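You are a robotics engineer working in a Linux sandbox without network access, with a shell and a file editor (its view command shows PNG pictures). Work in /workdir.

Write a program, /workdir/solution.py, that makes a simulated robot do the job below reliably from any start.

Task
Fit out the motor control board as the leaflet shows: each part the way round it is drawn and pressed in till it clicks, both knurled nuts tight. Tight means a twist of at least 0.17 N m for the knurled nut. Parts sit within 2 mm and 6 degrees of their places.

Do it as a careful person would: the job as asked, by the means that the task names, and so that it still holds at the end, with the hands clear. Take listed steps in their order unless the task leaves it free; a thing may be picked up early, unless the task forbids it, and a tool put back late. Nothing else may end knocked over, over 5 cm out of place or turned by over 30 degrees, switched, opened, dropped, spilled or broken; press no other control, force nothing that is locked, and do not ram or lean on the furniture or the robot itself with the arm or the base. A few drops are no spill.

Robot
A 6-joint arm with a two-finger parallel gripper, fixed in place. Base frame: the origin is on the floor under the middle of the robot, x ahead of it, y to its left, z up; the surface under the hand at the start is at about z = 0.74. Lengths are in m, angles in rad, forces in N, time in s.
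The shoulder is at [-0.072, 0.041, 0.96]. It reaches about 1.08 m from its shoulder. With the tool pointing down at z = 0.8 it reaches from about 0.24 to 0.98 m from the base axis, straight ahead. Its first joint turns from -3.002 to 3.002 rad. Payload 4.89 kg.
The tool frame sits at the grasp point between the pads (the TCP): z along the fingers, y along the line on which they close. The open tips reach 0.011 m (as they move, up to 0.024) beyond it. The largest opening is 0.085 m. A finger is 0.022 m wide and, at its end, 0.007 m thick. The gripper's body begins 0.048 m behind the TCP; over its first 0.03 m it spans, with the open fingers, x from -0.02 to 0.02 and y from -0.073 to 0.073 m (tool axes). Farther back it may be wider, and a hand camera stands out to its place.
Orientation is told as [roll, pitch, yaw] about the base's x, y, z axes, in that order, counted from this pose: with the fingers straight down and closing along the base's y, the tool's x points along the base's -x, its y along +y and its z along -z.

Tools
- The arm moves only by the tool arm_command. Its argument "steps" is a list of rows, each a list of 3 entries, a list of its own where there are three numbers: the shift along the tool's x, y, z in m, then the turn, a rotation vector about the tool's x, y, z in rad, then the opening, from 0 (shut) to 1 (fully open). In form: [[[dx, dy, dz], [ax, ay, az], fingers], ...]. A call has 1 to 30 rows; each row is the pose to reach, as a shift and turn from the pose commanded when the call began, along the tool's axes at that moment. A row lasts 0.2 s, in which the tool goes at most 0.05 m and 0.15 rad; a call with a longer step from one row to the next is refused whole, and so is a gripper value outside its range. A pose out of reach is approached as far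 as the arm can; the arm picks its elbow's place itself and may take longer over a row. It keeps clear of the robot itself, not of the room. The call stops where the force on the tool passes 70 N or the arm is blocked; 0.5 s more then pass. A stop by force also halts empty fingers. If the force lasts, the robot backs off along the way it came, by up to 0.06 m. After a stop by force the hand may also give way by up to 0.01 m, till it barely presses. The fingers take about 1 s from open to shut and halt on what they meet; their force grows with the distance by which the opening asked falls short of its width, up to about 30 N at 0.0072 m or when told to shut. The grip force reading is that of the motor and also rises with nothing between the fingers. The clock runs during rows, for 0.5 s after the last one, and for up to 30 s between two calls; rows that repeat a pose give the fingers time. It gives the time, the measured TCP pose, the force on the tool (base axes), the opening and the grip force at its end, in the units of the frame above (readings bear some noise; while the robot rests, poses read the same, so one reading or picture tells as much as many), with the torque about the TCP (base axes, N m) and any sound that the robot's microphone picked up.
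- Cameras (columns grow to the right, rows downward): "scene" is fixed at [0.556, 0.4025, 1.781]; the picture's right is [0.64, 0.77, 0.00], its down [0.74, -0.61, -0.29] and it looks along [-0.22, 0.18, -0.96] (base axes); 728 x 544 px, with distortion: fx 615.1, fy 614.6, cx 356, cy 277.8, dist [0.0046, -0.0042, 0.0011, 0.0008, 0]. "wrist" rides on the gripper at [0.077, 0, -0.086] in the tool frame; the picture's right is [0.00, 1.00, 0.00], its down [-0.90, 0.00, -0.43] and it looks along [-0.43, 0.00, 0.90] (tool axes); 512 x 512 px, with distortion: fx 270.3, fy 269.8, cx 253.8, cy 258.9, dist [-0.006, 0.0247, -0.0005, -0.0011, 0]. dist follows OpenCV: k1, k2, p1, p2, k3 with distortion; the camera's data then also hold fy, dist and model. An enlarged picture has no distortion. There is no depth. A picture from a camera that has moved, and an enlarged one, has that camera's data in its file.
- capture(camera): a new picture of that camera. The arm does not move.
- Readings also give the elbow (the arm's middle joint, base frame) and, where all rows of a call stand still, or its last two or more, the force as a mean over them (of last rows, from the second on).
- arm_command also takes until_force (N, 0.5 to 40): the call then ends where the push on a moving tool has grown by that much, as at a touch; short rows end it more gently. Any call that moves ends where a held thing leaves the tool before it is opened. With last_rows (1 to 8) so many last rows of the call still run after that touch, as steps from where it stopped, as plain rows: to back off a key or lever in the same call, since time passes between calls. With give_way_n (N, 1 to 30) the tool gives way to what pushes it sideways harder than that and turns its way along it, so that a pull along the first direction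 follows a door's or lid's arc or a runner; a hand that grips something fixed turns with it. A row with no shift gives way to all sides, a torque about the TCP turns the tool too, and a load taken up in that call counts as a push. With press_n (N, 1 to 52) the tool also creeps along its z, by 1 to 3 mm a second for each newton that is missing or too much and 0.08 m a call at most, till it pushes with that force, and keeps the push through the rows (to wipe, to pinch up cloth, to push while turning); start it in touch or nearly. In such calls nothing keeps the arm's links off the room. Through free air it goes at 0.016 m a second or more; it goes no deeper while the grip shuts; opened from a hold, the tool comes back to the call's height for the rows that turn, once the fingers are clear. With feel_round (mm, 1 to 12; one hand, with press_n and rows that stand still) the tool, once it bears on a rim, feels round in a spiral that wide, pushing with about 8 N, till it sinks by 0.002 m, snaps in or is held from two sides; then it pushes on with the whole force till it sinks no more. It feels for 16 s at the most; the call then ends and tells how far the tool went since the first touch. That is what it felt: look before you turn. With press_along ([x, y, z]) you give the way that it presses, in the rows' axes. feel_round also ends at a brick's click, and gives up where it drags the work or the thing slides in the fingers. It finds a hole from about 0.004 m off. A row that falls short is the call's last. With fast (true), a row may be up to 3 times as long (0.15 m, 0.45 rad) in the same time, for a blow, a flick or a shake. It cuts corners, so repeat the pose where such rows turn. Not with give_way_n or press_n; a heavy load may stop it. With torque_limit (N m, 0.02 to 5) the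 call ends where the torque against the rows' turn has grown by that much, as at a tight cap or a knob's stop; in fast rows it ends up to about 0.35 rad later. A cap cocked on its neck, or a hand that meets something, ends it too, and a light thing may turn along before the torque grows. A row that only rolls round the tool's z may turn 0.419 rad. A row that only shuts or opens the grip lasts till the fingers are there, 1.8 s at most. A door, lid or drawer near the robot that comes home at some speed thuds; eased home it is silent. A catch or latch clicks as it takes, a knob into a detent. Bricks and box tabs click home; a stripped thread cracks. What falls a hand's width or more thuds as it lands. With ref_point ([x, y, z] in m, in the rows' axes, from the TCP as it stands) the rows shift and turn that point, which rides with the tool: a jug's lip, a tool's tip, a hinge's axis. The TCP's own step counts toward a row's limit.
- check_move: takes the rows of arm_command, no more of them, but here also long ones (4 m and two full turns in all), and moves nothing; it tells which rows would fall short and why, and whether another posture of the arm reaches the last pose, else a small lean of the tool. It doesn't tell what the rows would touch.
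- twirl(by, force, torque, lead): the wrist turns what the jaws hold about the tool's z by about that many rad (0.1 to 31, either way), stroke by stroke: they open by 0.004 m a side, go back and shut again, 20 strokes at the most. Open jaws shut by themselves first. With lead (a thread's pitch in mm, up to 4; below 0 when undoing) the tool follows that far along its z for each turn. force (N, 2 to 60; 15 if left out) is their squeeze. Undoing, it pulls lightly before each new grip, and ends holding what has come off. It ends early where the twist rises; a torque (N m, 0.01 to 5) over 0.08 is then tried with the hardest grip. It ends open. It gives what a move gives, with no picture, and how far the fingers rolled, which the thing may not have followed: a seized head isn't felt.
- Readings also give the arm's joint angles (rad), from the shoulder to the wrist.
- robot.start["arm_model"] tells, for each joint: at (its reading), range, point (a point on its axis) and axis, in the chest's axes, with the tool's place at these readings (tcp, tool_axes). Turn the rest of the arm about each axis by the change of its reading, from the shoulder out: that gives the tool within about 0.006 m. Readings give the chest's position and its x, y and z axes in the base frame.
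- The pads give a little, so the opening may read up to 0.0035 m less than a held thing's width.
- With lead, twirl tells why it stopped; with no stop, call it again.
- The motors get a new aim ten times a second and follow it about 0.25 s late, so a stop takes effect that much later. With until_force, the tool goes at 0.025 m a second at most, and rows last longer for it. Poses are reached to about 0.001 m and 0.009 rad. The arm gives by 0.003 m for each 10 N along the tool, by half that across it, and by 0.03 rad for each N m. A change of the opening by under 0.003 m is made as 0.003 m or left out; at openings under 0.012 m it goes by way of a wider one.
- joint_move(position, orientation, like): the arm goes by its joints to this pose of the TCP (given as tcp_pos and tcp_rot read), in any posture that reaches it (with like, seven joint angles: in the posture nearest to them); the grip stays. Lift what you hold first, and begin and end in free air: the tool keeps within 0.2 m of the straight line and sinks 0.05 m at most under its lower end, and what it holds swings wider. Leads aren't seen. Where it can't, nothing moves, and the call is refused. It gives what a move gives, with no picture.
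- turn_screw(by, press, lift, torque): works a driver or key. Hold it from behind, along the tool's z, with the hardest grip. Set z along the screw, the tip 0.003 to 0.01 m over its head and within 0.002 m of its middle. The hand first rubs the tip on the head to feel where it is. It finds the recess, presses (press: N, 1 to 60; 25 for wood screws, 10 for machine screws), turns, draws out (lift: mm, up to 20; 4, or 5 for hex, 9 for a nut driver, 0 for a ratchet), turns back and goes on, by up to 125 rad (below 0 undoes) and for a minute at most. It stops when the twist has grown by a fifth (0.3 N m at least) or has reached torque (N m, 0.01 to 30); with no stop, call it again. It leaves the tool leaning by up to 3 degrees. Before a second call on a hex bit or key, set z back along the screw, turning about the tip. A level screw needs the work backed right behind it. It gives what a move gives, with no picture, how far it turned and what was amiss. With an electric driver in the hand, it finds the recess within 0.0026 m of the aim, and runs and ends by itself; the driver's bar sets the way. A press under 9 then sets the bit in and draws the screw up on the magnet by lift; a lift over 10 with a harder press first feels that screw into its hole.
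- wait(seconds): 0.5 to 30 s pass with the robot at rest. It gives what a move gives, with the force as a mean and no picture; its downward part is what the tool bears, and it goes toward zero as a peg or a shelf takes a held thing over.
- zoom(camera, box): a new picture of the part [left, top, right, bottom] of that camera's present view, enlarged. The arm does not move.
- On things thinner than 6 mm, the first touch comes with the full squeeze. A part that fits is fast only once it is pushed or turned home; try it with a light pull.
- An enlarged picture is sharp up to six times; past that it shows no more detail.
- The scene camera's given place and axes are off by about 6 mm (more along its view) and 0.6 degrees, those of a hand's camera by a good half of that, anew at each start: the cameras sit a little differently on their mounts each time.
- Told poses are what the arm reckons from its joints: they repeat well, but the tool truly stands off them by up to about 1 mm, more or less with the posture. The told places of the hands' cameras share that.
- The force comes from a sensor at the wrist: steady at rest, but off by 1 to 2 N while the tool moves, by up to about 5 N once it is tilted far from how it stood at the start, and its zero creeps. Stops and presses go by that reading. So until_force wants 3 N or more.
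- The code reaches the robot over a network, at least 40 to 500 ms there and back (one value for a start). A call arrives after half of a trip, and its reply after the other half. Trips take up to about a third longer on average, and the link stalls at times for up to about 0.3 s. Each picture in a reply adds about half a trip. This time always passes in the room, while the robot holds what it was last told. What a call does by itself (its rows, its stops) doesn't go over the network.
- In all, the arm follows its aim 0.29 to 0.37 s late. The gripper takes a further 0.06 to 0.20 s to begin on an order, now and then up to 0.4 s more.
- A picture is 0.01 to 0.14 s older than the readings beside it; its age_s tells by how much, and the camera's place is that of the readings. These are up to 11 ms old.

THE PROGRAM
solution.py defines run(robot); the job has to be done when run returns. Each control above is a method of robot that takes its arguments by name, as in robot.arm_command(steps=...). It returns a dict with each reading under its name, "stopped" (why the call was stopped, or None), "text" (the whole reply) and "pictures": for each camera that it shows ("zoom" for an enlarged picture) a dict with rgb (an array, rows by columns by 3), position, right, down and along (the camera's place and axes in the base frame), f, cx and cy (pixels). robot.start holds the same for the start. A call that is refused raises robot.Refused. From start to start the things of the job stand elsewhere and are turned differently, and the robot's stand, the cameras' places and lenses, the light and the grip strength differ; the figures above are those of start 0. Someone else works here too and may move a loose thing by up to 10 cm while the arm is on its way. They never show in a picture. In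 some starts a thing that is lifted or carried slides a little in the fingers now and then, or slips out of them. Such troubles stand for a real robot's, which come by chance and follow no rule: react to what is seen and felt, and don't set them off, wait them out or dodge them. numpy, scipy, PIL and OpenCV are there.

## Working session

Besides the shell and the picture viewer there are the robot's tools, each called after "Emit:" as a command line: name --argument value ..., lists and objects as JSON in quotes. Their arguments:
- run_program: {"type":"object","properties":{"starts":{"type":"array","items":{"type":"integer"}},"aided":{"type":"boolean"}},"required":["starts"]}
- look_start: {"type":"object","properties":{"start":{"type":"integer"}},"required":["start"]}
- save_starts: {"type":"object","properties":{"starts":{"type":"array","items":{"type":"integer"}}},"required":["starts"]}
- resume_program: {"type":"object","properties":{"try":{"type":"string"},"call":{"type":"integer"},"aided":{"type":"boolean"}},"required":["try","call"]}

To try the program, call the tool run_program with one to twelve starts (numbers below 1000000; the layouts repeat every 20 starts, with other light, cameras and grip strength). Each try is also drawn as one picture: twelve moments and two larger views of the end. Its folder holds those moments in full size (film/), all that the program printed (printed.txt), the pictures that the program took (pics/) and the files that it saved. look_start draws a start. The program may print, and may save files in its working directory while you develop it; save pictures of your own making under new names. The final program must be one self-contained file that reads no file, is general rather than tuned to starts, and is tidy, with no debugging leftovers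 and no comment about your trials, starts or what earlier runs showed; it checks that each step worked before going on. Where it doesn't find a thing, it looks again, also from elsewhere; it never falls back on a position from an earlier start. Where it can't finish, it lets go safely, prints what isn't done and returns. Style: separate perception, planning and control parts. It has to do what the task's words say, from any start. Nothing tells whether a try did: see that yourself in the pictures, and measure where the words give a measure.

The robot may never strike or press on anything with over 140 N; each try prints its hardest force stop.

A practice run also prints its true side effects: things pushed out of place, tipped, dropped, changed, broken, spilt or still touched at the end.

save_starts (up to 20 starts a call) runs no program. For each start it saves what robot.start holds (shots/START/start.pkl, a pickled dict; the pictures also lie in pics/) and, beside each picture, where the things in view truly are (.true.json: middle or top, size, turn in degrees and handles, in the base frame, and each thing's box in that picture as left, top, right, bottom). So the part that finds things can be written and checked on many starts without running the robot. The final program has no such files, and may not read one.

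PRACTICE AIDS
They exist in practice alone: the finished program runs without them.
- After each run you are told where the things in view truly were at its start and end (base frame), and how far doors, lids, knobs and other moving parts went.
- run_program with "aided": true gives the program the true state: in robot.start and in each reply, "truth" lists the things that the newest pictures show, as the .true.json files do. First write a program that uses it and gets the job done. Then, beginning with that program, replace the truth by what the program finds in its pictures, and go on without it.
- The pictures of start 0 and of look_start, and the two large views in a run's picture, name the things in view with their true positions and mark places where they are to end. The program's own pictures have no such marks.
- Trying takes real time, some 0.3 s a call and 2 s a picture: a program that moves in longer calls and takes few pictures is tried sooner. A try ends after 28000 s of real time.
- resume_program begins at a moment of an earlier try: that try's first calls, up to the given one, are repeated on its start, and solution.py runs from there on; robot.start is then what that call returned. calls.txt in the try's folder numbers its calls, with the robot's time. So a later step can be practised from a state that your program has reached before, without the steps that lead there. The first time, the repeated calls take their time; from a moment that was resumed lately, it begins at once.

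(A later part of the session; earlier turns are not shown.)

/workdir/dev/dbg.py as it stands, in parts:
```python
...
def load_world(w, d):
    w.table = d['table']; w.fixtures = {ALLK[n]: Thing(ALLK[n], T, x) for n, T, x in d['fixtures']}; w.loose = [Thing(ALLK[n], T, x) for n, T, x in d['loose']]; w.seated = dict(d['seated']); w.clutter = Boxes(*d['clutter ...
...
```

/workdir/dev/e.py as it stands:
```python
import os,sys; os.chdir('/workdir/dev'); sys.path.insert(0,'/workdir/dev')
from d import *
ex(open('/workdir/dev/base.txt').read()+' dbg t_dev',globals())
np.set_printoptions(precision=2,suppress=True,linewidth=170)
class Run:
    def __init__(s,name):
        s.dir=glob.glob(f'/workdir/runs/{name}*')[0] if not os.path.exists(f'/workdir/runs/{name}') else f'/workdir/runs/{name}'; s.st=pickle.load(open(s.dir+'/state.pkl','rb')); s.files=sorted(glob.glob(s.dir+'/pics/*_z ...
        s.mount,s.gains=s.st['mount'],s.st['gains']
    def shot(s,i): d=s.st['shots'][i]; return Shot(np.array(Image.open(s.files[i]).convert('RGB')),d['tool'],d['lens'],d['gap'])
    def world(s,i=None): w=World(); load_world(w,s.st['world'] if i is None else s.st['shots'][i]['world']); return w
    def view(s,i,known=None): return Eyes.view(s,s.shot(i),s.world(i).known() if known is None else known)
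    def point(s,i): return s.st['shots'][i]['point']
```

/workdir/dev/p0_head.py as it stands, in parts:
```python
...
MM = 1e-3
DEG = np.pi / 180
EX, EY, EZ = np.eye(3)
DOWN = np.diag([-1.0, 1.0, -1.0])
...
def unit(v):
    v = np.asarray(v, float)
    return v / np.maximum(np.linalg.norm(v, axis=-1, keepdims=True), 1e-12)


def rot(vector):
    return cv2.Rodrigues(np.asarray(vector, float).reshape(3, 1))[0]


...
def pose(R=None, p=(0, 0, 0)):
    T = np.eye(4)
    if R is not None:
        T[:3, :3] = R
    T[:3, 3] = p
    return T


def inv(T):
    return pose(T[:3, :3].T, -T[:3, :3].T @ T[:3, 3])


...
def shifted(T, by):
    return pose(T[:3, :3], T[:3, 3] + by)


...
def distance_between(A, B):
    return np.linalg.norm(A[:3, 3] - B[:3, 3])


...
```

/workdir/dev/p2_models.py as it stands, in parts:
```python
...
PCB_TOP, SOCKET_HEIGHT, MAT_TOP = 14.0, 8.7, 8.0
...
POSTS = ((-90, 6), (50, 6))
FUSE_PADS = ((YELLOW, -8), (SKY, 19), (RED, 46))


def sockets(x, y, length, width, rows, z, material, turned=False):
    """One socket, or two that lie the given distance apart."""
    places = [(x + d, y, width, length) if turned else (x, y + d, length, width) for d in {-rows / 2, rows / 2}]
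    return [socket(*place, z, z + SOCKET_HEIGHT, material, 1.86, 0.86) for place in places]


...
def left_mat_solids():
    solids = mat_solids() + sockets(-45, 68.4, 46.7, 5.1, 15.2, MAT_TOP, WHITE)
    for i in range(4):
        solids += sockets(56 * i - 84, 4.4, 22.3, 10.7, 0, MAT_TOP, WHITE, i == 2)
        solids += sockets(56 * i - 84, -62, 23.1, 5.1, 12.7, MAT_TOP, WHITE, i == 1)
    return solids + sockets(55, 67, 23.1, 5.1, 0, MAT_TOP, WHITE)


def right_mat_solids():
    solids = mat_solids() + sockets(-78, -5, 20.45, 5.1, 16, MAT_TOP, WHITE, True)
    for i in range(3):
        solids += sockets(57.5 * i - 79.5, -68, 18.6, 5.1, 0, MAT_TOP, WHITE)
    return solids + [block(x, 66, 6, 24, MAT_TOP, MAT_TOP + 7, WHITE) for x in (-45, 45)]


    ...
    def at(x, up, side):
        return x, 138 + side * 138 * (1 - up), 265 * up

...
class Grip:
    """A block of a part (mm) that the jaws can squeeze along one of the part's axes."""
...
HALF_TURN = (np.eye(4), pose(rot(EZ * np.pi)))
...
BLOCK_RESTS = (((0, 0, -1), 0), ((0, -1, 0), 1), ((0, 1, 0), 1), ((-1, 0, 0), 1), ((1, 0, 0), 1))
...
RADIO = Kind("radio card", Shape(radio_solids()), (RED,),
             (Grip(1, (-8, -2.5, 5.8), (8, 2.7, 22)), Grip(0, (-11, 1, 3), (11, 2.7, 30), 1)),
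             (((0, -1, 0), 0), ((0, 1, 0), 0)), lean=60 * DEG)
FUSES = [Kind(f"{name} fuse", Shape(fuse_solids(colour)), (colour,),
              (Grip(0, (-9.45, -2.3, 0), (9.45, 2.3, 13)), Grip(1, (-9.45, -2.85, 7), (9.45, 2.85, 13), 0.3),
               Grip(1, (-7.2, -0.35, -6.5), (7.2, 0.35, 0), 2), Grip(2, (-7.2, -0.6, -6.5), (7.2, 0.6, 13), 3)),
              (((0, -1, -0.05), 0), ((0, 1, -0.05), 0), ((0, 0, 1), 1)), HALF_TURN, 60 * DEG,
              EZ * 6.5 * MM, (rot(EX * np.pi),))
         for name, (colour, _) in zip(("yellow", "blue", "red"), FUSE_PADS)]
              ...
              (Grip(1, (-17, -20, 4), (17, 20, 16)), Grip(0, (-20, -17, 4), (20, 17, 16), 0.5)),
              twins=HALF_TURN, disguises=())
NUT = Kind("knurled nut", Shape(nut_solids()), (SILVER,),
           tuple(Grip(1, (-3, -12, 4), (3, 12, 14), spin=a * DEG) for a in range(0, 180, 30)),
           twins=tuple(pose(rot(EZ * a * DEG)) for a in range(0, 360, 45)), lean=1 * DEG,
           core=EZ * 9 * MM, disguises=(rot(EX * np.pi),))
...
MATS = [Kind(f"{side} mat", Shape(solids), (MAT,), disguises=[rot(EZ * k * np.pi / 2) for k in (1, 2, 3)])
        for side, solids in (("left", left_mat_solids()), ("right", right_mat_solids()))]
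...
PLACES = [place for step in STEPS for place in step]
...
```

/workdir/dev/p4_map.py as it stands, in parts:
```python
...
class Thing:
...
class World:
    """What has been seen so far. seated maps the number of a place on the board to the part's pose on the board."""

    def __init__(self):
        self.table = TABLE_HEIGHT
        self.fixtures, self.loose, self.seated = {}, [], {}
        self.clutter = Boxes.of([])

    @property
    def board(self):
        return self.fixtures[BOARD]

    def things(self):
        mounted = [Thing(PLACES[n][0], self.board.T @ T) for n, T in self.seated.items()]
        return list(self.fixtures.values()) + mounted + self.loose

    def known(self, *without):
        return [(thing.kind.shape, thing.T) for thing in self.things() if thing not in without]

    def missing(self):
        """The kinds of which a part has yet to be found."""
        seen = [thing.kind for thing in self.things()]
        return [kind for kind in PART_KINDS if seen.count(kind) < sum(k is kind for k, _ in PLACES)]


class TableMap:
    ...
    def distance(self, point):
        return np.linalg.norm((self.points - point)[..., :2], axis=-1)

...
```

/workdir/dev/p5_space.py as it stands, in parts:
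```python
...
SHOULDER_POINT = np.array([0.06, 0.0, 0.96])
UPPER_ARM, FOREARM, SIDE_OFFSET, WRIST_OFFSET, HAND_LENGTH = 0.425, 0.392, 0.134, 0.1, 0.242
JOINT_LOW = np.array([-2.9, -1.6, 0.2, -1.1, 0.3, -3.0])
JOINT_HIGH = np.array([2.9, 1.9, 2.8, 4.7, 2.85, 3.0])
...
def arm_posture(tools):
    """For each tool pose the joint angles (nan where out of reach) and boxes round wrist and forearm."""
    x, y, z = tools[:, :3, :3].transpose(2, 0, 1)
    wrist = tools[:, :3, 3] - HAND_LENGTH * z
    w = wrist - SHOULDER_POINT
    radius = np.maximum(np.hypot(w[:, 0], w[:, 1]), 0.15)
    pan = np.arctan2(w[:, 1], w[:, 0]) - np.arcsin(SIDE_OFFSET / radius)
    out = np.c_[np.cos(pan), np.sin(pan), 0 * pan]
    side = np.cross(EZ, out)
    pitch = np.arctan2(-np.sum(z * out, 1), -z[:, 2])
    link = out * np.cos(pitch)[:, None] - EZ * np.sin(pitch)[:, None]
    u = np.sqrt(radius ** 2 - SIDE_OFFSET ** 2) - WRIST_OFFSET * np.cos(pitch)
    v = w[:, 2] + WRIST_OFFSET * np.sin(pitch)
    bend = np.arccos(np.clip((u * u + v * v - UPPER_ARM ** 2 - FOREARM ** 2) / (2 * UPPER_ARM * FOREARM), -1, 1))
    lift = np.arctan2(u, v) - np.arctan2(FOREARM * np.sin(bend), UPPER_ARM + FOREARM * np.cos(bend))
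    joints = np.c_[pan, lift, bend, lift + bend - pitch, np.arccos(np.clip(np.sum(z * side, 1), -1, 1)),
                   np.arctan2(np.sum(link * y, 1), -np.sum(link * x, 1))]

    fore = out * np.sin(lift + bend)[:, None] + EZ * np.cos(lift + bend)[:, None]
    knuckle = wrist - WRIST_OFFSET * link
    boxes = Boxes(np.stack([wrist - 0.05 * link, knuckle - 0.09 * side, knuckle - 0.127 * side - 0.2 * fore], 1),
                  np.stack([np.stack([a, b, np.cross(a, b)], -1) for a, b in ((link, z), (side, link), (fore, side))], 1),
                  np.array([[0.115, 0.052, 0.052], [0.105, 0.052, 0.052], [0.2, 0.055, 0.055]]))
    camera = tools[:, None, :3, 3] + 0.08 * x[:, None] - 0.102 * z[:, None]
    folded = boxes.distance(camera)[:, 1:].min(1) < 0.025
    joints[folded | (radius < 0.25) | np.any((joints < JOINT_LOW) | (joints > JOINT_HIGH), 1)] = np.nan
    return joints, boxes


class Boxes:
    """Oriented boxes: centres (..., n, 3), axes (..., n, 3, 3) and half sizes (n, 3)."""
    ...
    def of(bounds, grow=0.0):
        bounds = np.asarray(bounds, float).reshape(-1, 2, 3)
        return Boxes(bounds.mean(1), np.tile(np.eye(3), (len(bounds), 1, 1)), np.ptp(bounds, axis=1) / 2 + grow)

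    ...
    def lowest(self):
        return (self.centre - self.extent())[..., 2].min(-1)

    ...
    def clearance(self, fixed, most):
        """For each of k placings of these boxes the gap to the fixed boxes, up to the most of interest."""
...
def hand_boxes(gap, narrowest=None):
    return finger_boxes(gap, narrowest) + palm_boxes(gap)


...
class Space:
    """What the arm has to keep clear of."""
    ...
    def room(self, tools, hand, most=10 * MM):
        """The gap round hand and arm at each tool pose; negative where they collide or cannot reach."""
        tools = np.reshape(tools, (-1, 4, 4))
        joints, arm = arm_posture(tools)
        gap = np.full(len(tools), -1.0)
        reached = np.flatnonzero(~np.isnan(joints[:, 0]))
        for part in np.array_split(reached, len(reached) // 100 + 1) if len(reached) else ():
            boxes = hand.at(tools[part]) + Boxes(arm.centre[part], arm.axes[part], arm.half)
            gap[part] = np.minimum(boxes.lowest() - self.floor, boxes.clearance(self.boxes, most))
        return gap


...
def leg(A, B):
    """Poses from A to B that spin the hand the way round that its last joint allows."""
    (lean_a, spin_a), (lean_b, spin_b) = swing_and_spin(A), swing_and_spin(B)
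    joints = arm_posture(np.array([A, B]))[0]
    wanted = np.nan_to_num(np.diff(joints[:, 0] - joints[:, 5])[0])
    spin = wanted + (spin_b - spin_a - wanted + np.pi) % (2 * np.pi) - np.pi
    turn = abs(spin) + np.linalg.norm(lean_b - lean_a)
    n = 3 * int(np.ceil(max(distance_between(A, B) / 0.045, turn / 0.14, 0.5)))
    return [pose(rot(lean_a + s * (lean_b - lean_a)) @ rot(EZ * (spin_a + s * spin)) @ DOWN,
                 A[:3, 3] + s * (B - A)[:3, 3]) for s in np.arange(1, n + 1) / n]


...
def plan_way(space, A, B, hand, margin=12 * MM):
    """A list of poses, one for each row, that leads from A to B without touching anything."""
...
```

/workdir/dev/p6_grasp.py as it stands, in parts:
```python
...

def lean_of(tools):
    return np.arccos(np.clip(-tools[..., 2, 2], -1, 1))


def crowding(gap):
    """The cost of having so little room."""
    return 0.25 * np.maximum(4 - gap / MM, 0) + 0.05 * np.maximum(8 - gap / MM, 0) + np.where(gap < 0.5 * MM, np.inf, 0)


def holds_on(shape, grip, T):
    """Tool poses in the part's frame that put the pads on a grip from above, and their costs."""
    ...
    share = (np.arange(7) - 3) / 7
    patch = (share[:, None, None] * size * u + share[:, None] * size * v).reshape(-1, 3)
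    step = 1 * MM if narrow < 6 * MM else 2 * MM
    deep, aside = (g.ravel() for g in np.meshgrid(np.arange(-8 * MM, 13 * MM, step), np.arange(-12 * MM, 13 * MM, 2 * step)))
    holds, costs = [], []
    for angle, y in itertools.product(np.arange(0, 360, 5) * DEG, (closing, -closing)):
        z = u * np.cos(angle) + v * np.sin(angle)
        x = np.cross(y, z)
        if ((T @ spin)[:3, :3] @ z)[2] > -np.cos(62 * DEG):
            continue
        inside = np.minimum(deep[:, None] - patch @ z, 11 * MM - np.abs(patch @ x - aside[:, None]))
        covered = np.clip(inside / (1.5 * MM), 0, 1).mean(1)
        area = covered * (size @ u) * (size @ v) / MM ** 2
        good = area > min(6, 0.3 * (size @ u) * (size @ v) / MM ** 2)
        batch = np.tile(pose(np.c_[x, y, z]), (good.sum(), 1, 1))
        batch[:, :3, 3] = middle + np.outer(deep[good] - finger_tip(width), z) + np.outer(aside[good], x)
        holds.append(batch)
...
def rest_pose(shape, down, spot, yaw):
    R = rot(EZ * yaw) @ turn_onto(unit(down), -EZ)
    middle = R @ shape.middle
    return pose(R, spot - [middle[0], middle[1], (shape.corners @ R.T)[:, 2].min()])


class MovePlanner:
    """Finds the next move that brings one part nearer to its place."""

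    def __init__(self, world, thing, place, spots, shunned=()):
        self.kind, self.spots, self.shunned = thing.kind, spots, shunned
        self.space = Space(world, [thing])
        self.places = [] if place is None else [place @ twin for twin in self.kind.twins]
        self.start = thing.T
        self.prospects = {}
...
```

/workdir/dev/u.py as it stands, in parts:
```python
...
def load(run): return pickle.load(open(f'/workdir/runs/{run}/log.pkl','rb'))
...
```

```bash
cd /workdir/dev; python3 - <<'E'
s=open('p5_space.py').read()
s=s.replace('''    """For each tool pose the joint angles (nan where out of reach) and boxes round wrist and forearm."""''','''    """For each tool pose: the joint angles, boxes round wrist and forearm, and how far the arm is from its limits."""''')
s=s.replace('''    folded = boxes.distance(camera)[:, 1:].min(1) < 0.025
    joints[folded | (radius < 0.25) | np.any((joints < JOINT_LOW) | (joints > JOINT_HIGH), 1)] = np.nan
    return joints, boxes
''','''    limits = [boxes.distance(camera)[:, 1:].min(1) - 0.02, radius - 0.25, UPPER_ARM + FOREARM - 4 * MM - np.hypot(u, v),
              0.1 * np.minimum(joints - JOINT_LOW, JOINT_HIGH - joints).min(1)]
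    return joints, boxes, np.min(limits, 0)
''')
s=s.replace("JOINT_LOW = np.array([-2.9, -1.6, 0.2, -1.1, 0.3, -3.0])","JOINT_LOW = np.array([-2.9, -1.6, -0.2, -1.1, 0.3, -3.0])")
s=s.replace('''        joints, arm = arm_posture(tools)
        gap = np.full(len(tools), -1.0)
        reached = np.flatnonzero(~np.isnan(joints[:, 0]))
        for part in np.array_split(reached, len(reached) // 100 + 1) if len(reached) else ():
            boxes = hand.at(tools[part]) + Boxes(arm.centre[part], arm.axes[part], arm.half)
            gap[part] = np.minimum(boxes.lowest() - self.floor, boxes.clearance(self.boxes, most))
        return gap
''','''        _, arm, slack = arm_posture(tools)
        gap = 3 * slack
        reached = np.flatnonzero(slack > -0.01)
        for part in np.array_split(reached, len(reached) // 100 + 1) if len(reached) else ():
            boxes = hand.at(tools[part]) + Boxes(arm.centre[part], arm.axes[part], arm.half)
            gap[part] = np.min([gap[part], boxes.lowest() - self.floor, boxes.clearance(self.boxes, most)], 0)
        return gap
''')
s=s.replace("wanted = np.nan_to_num(np.diff(joints[:, 0] - joints[:, 5])[0])","wanted = np.diff(joints[:, 0] - joints[:, 5])[0]")
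open('p5_space.py','w').write(s)

s=open('p2_models.py').read()
s=s.replace("(((0, -1, 0), 0), ((0, 1, 0), 0)), lean=60 * DEG)","(((0, -1, -0.15), 1), ((0, 1, 0), 1)), lean=60 * DEG)")
s=s.replace("Grip(0, (-11, 1, 3), (11, 2.7, 30), 1))","Grip(0, (-11, 1, 3), (11, 2.7, 30), 1),\n              Grip(0, (-11, -1.2, 0), (11, 1.2, 3), 2))")
s=s.replace("(((0, -1, -0.05), 0), ((0, 1, -0.05), 0), ((0, 0, 1), 1)), HALF_TURN","(((0, -1, -0.05), 1), ((0, 1, -0.05), 1), ((0, 0, 1), 2)), HALF_TURN")
s=s.replace("              twins=HALF_TURN, disguises=())","              BLOCK_RESTS[:3], HALF_TURN, disguises=())")
s=s.replace("""           twins=tuple(pose(rot(EZ * a * DEG)) for a in range(0, 360, 45)), lean=1 * DEG,""","""           (BLOCK_RESTS[0], *BLOCK_RESTS[3:]), tuple(pose(rot(EZ * a * DEG)) for a in range(0, 360, 45)), lean=1 * DEG,""")
s=s.replace("    solids += sockets(57.5 * i - 79.5, -68, 18.6","    solids += sockets(57.5 * i - 79.5, -68, 18.6")
s+='''
# The holders in which the parts that cannot stand by themselves may be stood for a new grip.
HOLDERS = {kind: [(mat, pose(p=np.array([*place, MAT_TOP + SOCKET_HEIGHT]) * MM)) for place in places]
           for kinds, mat, places in (([RADIO], MATS[0], [RADIO_HOLDER]), (FUSES, MATS[1], FUSE_HOLDERS)) for kind in kinds}
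'''
s=s.replace("FUSE_PADS = ((YELLOW, -8), (SKY, 19), (RED, 46))","FUSE_PADS = ((YELLOW, -8), (SKY, 19), (RED, 46))\nFUSE_HOLDERS, RADIO_HOLDER = ((-79.5, -68), (-22, -68), (35.5, -68)), (55, 67)")
s=s.replace("sockets(55, 67, 23.1","sockets(*RADIO_HOLDER, 23.1")
s=s.replace('''    for i in range(3):
        solids += sockets(57.5 * i - 79.5, -68, 18.6''','''    for place in FUSE_HOLDERS:
        solids += sockets(*place, 18.6''')
open('p2_models.py','w').write(s)

s=open('p4_map.py').read()
s=s.replace("        self.clutter = Boxes.of([])\n","        self.clutter, self.spots = Boxes.of([]), []\n")
s=s.replace('''"""What has been seen so far. seated maps the number of a place on the board to the part's pose on the board."""''','''"""What has been seen so far.

    seated maps the number of a place on the board to the part's pose there; spots are free points on the table.
    """''')
open('p4_map.py','w').write(s)

s=open('p6_grasp.py').read()
a=s.index('class MovePlanner'); h=s.index('def lean_of')
s='''

STAND_OFF, LIFT, HOVER = 55 * MM, 40 * MM, 26 * MM
STEEPEST = 62 * DEG


@dataclass
class Goal:
    """Where a part may be put: into a fixture, or on the table with a direction of its own pointing down.

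    turns_left counts the set-downs that are still needed after this one; it is -1 for the part's place.
    """
    turns_left: int
    fixture: Thing = None
    T: np.ndarray = None
    down: tuple = None


@dataclass
class Move:
    """How to take a part and where to put it. hold is the tool's pose in the part's frame."""
    hold: np.ndarray
    width: float
    opening: float
    back: np.ndarray
    goal: Goal
    cost: float


'''+s[h:a].replace("-np.cos(62 * DEG)","-np.cos(STEEPEST)")+'''def awkwardness(tools):
    """The cost of leaning the hand."""
    lean = lean_of(tools)
    return 0.7 * lean ** 2 + 3 * np.maximum(lean - 50 * DEG, 0) + np.where(lean > STEEPEST + 0.01, np.inf, 0)


class MovePlanner:
    """Finds the next move that brings one part nearer to its place on the board."""

    def __init__(self, world, thing, place):
        self.kind, self.spots, self.start = thing.kind, world.spots, thing.T
        self.space = Space(world, [thing])
        self.prospects = {}
        kind = self.kind
        self.rests = [Goal(left, down=down) for down, left in kind.rests]
        self.goals = self.rests + [Goal(-1, world.board, world.board.T @ place @ twin) for twin in kind.twins]
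        for mat, holder in HOLDERS.get(kind, ()):
            if mat in world.fixtures and distance_between(world.fixtures[mat].T @ holder, thing.T) > 4 * MM:
                self.goals += [Goal(0, world.fixtures[mat], world.fixtures[mat].T @ holder @ twin) for twin in HALF_TURN]

    def plan(self, shunned=(), aside=False):
        """The best move, or None. Holds like the shunned ones are avoided; aside only gets the part out of the way."""
        return self._best(self.start, self.rests if aside else self.goals, shunned, True)

    def put_away(self, hold, width):
        """A pose on the table in which the part can be let go as it is held now, or None."""
        hand = hand_boxes(width + 8 * MM, width)
        for goal in sorted(self.rests, key=lambda goal: self._end_costs(goal, hold[None], hand)[0]):
            if np.isfinite(self._end_costs(goal, hold[None], hand)[0]):
                return next(self._free_poses(goal, hold, width), (None, None))[1]
        return None

    def _end_costs(self, goal, holds, hand):
        if goal.fixture:
            tools = goal.T @ holds
            lean, camera_low = lean_of(tools), np.maximum(-tools[:, 2, 0], 0)
            costs = np.where(lean <= self.kind.lean, 1.5 * lean + 2 * camera_low, np.inf)
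        else:
            tools = rest_pose(self.kind.shape, goal.down, np.zeros(3), 0) @ holds
            costs = awkwardness(tools) + crowding(hand.at(tools).lowest() - 0.5 * MM)
        return costs + 6 * (1 + goal.turns_left)

    def _options(self, T, goals, shunned):
        """Batches of (costs, holds, width, opening, goal), with the costs that are known without looking round."""
        for grip in self.kind.grips:
            holds, costs, width = holds_on(self.kind.shape, grip, T)
            hand = hand_boxes(width + 5 * MM, width)
            keep = hand.at(T @ holds).lowest() > self.space.floor + 0.5 * MM
            holds, costs = holds[keep], costs[keep]
            costs = costs + awkwardness(T @ holds) + 1.5 * np.abs((T @ holds)[:, 2, 1])
            for other in shunned:
                costs += 1.5 * (np.sum((T @ holds)[:, :3, :3] * other[:3, :3], (1, 2)) > 2.9)
            for goal in goals:
                total = costs + self._end_costs(goal, holds, hand)
                order = np.argsort(total)[:np.isfinite(total).sum()]
                for part in np.array_split(order, len(order) // 120 + 1) if len(order) else ():
                    for spare, tight in ((10 * MM, 0), (6 * MM, 0.5), (3.5 * MM, 1.2)):
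                        yield total[part] + tight, holds[part], width, width + spare, goal

    def _best(self, T, goals, shunned, look_ahead):
        best = None
        for costs, holds, width, opening, goal in sorted(self._options(T, goals, shunned), key=lambda row: row[0][0]):
            limit = np.inf if best is None else best.cost - (0.15 if look_ahead else 2)
            if costs[0] > limit:
                break
            checks = [(T, hand_boxes(opening, width), True)]
            if goal.fixture:
                release = hand_boxes(width + 5 * MM, width)
                checks += [(shifted(goal.T, up * EZ), release, up == 0) for up in (0, 10 * MM, HOVER, LIFT)]
            for where, boxes, counts in checks:
                alive = costs < limit
                if alive.any():
                    extra = crowding(self.space.room(where @ holds[alive], boxes, 8 * MM))
                    costs[alive] += extra if counts else np.where(np.isinf(extra), np.inf, 0)
            for i in np.argsort(costs)[:3]:
                back = self._way_in(T @ holds[i], width, opening) if costs[i] < limit else None
                end = back is not None and (self._settle(goal, holds[i], width) if look_ahead else goal)
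                if end:
                    best = Move(holds[i], width, opening, back, end, costs[i])
                    break
        return best

    def _way_in(self, tool, width, opening):
        """The direction from which the hand can come to a pose; None if it cannot, or cannot lift from there."""
        outward = unit((tool[:3, 3] - SHOULDER_POINT) * [1, 1, 0])
        ways = [EZ, unit(EZ - tool[:3, 2]), -tool[:3, 2], unit(EZ - 0.6 * outward)]
        steps = np.array([3, 7, 13, 22, LIFT / MM, STAND_OFF / MM]) * MM
        hand = hand_boxes(opening)
        room = [np.min(self.space.room([shifted(tool, way * s) for s in steps], hand) - 0.1 * steps) for way in ways]
        way = int(np.argmax(np.minimum(room, 2 * MM) - 0.2 * MM * np.arange(len(ways))))
        lifted = self.space.room([shifted(tool, EZ * s) for s in steps[:-1]], hand_boxes(width))
        return ways[way] if room[way] >= 0 and lifted.min() >= 0 else None

    def _settle(self, goal, hold, width):
        """The goal with a pose from which the part's next move takes it further, or None."""
        if goal.turns_left < 0:
            return goal
        poses = [(None, goal.T)] if goal.fixture else itertools.islice(self._free_poses(goal, hold, width), 8)
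        for key, T in poses:
            key = id(goal), key
            if key not in self.prospects:
                nearer = [other for other in self.goals if other.turns_left < goal.turns_left]
                self.prospects[key] = self._best(T, nearer, (), False)
            if self.prospects[key]:
                return Goal(goal.turns_left, goal.fixture, T)
        return None

    def _free_poses(self, goal, hold, width):
        """Numbered poses at free spots in which the part can be let go."""
        shape, hand = self.kind.shape, hand_boxes(width + 8 * MM, width)
        for n, spot in enumerate(self.spots):
            rests = np.array([rest_pose(shape, goal.down, spot, yaw * DEG) for yaw in range(0, 360, 30)])
            tools = rests @ hold
            free = self.space.room(tools, hand) > 0.5 * MM
            free &= self.space.room([shifted(tool, LIFT * EZ) for tool in tools], hand, 25 * MM) > 20 * MM
            free &= Boxes.of(shape.boxes).at(rests).clearance(self.space.boxes, 40 * MM) > 30 * MM
            outward = unit((spot - SHOULDER_POINT) * [1, 1, 0])
            for k in sorted(np.flatnonzero(free), key=lambda k: -abs(tools[k, :3, 1] @ outward))[:4]:
                yield (n, k), rests[k]
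'''
open('p6_grasp.py','w').write(s)
E
cat > t_plan.py <<'E'
exec(open('/workdir/dev/e.py').read())
EMB=pickle.load(open('embedded.pkl','rb'))
def way(w,A,B,boxes,tag,without=()):
    t0=time.time(); p=plan_way(Space(w),A,B,boxes)
    if p is None: print('      NO WAY',tag); return ''
    h=max(T[2,3] for T in p)-w.table
    return ' %s^%.0f'%(tag,h*1e3) if h>.13 else ''
for s in map(int,sys.argv[1:]):
    w=World(); load_world(w,EMB[s]['world']); w.spots=EMB[s]['spots']; tool=pose(DOWN,[.5,.3,1.]); out=[]; T0=time.time(); n=0
    for t in w.loose:
        if t.kind is NUT: t.T=levelled(t.T)
    for num,(kind,place) in enumerate(PLACES):
        line_=kind.name.split()[0][:4]+':'
        for k in range(5):
            opts=[(MovePlanner(w,t,place).plan(),t) for t in w.loose if t.kind is kind]; opts=[o for o in opts if o[0]]
            if not opts:
                t=[t for t in w.loose if t.kind is kind][0]; print('   start',s,'NO PLAN',kind.name,t.middle,'tilt %.0f'%(np.arccos(t.T[2,2])/DEG)); w.loose.remove(t); w.seated[num]=place; break
            m,t=min(opts,key=lambda o:o[0].cost); a,b=t.T@m.hold,m.goal.T@m.hold; n+=1
            line_+='[%s%.0f>%.0f%s c%.1f'%('' if m.opening-m.width>.009 else '!'*(1+(m.opening-m.width<.005)),np.sign(a[2,0])*lean_of(a)/DEG,np.sign(b[2,0])*lean_of(b)/DEG,'H' if m.goal.fixture and m.goal.turns_left==0 else '',m.cost-6*(1+m.goal.turns_left))
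            line_+=way(w,tool,shifted(a,m.back*STAND_OFF),hand_boxes(m.opening),'to'); w.loose.remove(t)
            line_+=way(w,shifted(a,LIFT*EZ),shifted(b,(HOVER if m.goal.fixture else LIFT)*EZ),hand_boxes(m.width)+Boxes.of(kind.shape.boxes).at(inv(m.hold)),'carry')+']'
            tool=shifted(b,LIFT*EZ)
            if m.goal.turns_left<0: w.seated[num]=inv(w.board.T)@m.goal.T; break
            w.loose.append(Thing(kind,m.goal.T))
        out.append(line_)
    print(s,'%d moves %.0fs'%(n,time.time()-T0),' '.join(out),flush=True)
E
cat >> p4_search.py <<'E'


def levelled(T):
    """The pose of a round part, spun about its axis so that its y axis is level."""
    return T @ pose(rot(EZ * np.arctan2(T[2, 1], T[2, 0])))
E
export OMP_NUM_THREADS=1; (python3 t_plan.py 0 1 2 3 4 > /tmp/o1 2>&1 &  python3 t_plan.py 5 6 7 8 9 > /tmp/o2 2>&1; wait); cat /tmp/o1 /tmp/o2
```

```text
   start 0 NO PLAN fan bridge [0.62 0.9  0.75] tilt 0
0 29 moves 13s moto:[!!-48>50 c5.8 to^248][-0>0 c0.4] moto:[49>-50 c5.5][-0>0 c0.4] moto:[-30>52 c2.6][48>-50 c3.5][-0>0 c0.4] moto:[-30>52 c2.6][-48>50 c3.4][-0>0 c0.5] term:[45>-45 c2.3][-0>0 c0.6] term:[-40>50 c2.5][0>-0 c0.5] term:[-40>50 c3.3][0>-0 c0.5] term:[40>-50 c5.1][0>-0 c0.6] radi:[0>0 c0.3] proc:[-0>0 c0.4] yell:[-47>40 c4.7] blue:[42>-45H c5.8][0>0 c0.8] red:[-37>50H c5.0][0>0 c0.8] rela:[40>-50 c1.4 carry^140][-0>0 c0.4] fan: knur:[-2>0 c0.7] knur:[50>0 c1.5]
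1 30 moves 11s moto:[-45>45 c3.2 to^250][0>0 c0.4] moto:[-48>50 c3.4][0>0 c0.4] moto:[-48>50 c3.4][0>0 c0.4] moto:[-30>52 c2.6][-48>50 c3.4][0>0 c0.5 carry^170] term:[45>-45 c2.2][0>0 c0.6] term:[-45>45 c2.2][0>0 c0.5] term:[-40>50 c2.3][0>0 c0.5] term:[45>-45 c2.3][0>0 c0.6] radi:[-0>0 c0.3] proc:[0>0 c0.5] yell:[-28>-28 c4.5 to^170][-47>40 c4.8] blue:[-42>45H c4.7][0>0 c0.8] red:[-42>45H c4.7][0>0 c0.8] rela:[-40>50 c1.4][0>-0 c0.4] fan:[-1>0 c0.9] knur:[-1>-0 c0.7] knur:[-1>-0 c0.8]
   start 2 NO PLAN motor driver [0.57 0.71 0.75] tilt 126
2 31 moves 15s moto:[48>-50 c3.5 to^246][0>0 c0.4] moto:[2>2 c1.4][48>-50 c3.5][-0>-0 c0.4] moto:[-30>52 c2.6][-48>50 c3.4][-0>-0 c0.4] moto: term:[45>-15 c3.4] term:[-45>45 c2.3][0>0 c0.5] term:[-35>55 c2.7][0>0 c0.5] term:[5>5 c0.8][-45>45 c2.3][0>0 c0.6] radi:[0>0 c0.3] proc:[!-44>60 c5.5][0>0 c0.4] yell:[-47>40 c4.2 carry^170] blue:[-2>-2 c2.5][-42>45H c4.7][-0>0 c0.8] red:[1>2 c2.4][-42>45H c4.7][0>0 c0.8] rela:[-40>50 c1.4][0>-0 c0.4] fan:[7>-0 c0.4] knur:[1>0 c0.7] knur:[1>0 c0.7]
   start 3 NO PLAN motor driver [0.69 0.62 0.75] tilt 103
      NO WAY to
      NO WAY carry
3 32 moves 16s moto:[-2>-2 c1.3 to^238][-48>50 c3.4 carry^140][0>0 c0.4 to^140] moto:[35>-47 c2.7][48>-50 c3.5][0>0 c0.4] moto:[50>-32 c4.3][48>-50 c3.5][0>0 c0.4] moto: term:[-45>45 c2.3 carry^140][0>0 c0.6 to^140] term:[45>-45 c2.3][0>0 c0.5] term:[-40>50 c3.1][0>0 c0.5 to^140] term:[-10>-10 c1.5][-45>45 c2.3][0>0 c0.6 to^140] radi:[0>0 c0.3] proc:[-44>60 c4.5 carry^140][0>0 c0.4 to^140] yell:[57>-30 c6.0] blue:[-42>45H c5.0][0>0 c0.8] red:[-47>40H c4.9][-0>0 c0.8] rela:[46>-50 c1.5][0>-0 c0.4] fan:[-0>0 c0.4] knur:[1>0 c0.8] knur:[-14>-15 c1.3][0>0 c0.8]
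      NO WAY carry
      NO WAY carry
      NO WAY carry
4 31 moves 15s moto:[-49>50 c3.4 to^235][-0>-0 c0.4] moto:[2>2 c1.4][-48>50 c3.4][-0>-0 c0.4 to^140] moto:[-30>52 c2.6][-48>50 c3.4][-0>-0 c0.4 to^140] moto:[-30>52 c2.6 carry^140][-48>50 c3.4][-0>-0 c0.5 to^140 carry^170] term:[-40>50 c2.3 carry^140][0>0 c0.6 to^140] term:[-45>45 c2.3][0>0 c0.5 to^140] term:[!46>-45 c3.5][0>0 c0.5] term:[-5>-5 c2.1][-45>45 c2.3][0>0 c0.6 to^140] radi:[10>10 c0.6] proc:[20>20 c2.1] yell:[52>-35 c5.7] blue:[-28>-2 c3.0][-47>40 c4.8] red:[52>-35 c5.9 to^250] rela:[50>-40 c1.5][-0>0 c0.4] fan:[10>-0 c0.6] knur:[-1>-0 c0.7] knur:[9>0 c1.1]
   start 5 NO PLAN motor driver [0.36 0.54 0.75] tilt 103
   start 5 NO PLAN blue fuse [0.73 0.2  0.75] tilt 180
   start 5 NO PLAN red fuse [0.97 0.2  0.74] tilt 87
5 26 moves 17s moto:[-48>50 c3.4 to^247][-0>0 c0.4] moto:[-2>-2 c1.3][-48>50 c3.4][-0>0 c0.4] moto:[-30>52 c4.0][-48>50 c3.4][-0>0 c0.4] moto: term:[-45>45 c2.2][-0>0 c0.6] term:[-45>45 c2.3][-0>0 c0.5] term:[-40>50 c2.5 carry^140][-0>0 c0.5] term:[40>-50 c4.7][-0>0 c0.6] radi:[-0>0 c0.3] proc:[-1>-1 c1.8][59>-45 c4.1][-0>0 c0.4] yell:[-42>45 c4.8] blue: red: rela:[-1>0 c0.6] fan:[-0>0 c0.4] knur:[-1>0 c0.7] knur:[2>15 c1.7][-0>0 c0.8]
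      NO WAY carry
   start 6 NO PLAN blue fuse [0.53 0.27 0.74] tilt 86
6 32 moves 14s moto:[0>0 c0.5 to^245] moto:[!-48>50 c4.6][0>0 c0.4] moto:[-30>52 c2.7][48>-50 c3.5][0>0 c0.4] moto:[0>-0 c1.2][35>-47 c2.8][48>-50 c3.5][0>0 c0.5] term:[-35>55 c2.0 carry^140][0>0 c0.6] term:[-40>50 c4.4][0>0 c0.5] term:[-0>-0 c0.8][-45>45 c2.3][0>0 c0.5] term:[-5>-5 c0.9][-45>45 c2.3][0>0 c0.6] radi:[-0>0 c0.3] proc:[1>1 c1.3][59>-45 c4.1 to^140 carry^140][0>0 c0.4] yell:[-47>40 c4.4] blue: red:[-42>45H c5.0][-0>0 c0.8] rela:[-40>50 c1.4][-0>0 c0.4] fan:[-8>0 c0.4] knur:[1>0 c0.8] knur:[1>0 c0.9]
7 33 moves 16s moto:[-2>-2 c1.4 to^236][48>-50 c3.5][0>0 c0.4 carry^140] moto:[-30>52 c2.6][-48>50 c3.4][0>0 c0.4] moto:[-30>52 c2.6 carry^140][48>-50 c3.5 to^140][0>0 c0.4] moto:[50>-32 c4.0][48>-50 c3.5][0>0 c0.5] term:[-1>0 c0.7] term:[45>-45 c2.3][0>0 c0.5] term:[40>-50 c3.3][0>0 c0.5] term:[-30>60 c3.6][0>0 c0.6 to^140] radi:[0>0 c0.3] proc:[-6>-6 c1.7][59>-45 c4.1][0>0 c0.4] yell:[-47>40 c4.3] blue:[-52>35H c4.4][0>0 c0.8] red:[-42>45H c4.8][0>0 c0.8] rela:[40>-50 c1.4][-0>0 c0.4] fan:[5>0 c0.5] knur:[1>0 c0.7] knur:[1>0 c0.8]
      NO WAY carry
   start 8 NO PLAN yellow fuse [0.98 0.26 0.74] tilt 87
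8 29 moves 17s moto:[-43>55 c4.5 to^253][0>0 c0.4 to^140] moto:[48>-50 c4.6][0>0 c0.4] moto:[-2>-2 c1.5][-48>50 c3.4][0>0 c0.4 to^140] moto:[-30>52 c2.6][-48>50 c3.4][0>0 c0.5 carry^170] term:[45>-45 c2.3][0>0 c0.6] term:[-30>60 c3.5 carry^140][0>0 c0.5 to^140] term:[-40>50 c4.5 carry^140][0>0 c0.5 to^140] term:[1>-0 c0.9][-45>45 c2.3][0>0 c0.6 to^140] radi:[-0>0 c0.3] proc:[59>-45 c4.2][0>0 c0.4] yell: blue:[-41>45 c5.0 carry^170] red:[-46>40 c4.8] rela:[-39>50 c1.8 carry^140][0>0 c0.4 to^140] fan:[-0>0 c0.4] knur:[1>0 c0.7] knur:[1>0 c0.7]
      NO WAY carry
   start 9 NO PLAN red fuse [0.97 0.35 0.74] tilt 86
9 27 moves 15s moto:[-49>50 c3.5 to^242 carry^140][0>0 c0.4 to^140] moto:[-38>60 c4.3][0>0 c0.4 to^140] moto:[-30>52 c2.6][48>-50 c3.5][0>0 c0.4] moto:[-30>52 c2.6][-48>50 c3.4][0>0 c0.5 to^140] term:[-0>-0 c0.6] term:[45>-45 c2.2][0>0 c0.5] term:[45>-45 c2.3][0>0 c0.5] term:[-45>45 c4.0][0>0 c0.6 to^140] radi:[0>0 c0.3] proc:[0>0 c0.4] yell:[!!3>3 c5.2][-47>40 c4.8] blue:[-47>40H c4.8][0>0 c0.8] red: rela:[-0>0 c0.4] fan:[5>10 c0.8 carry^250] knur:[1>0 c0.7] knur:[1>0 c0.8]
```

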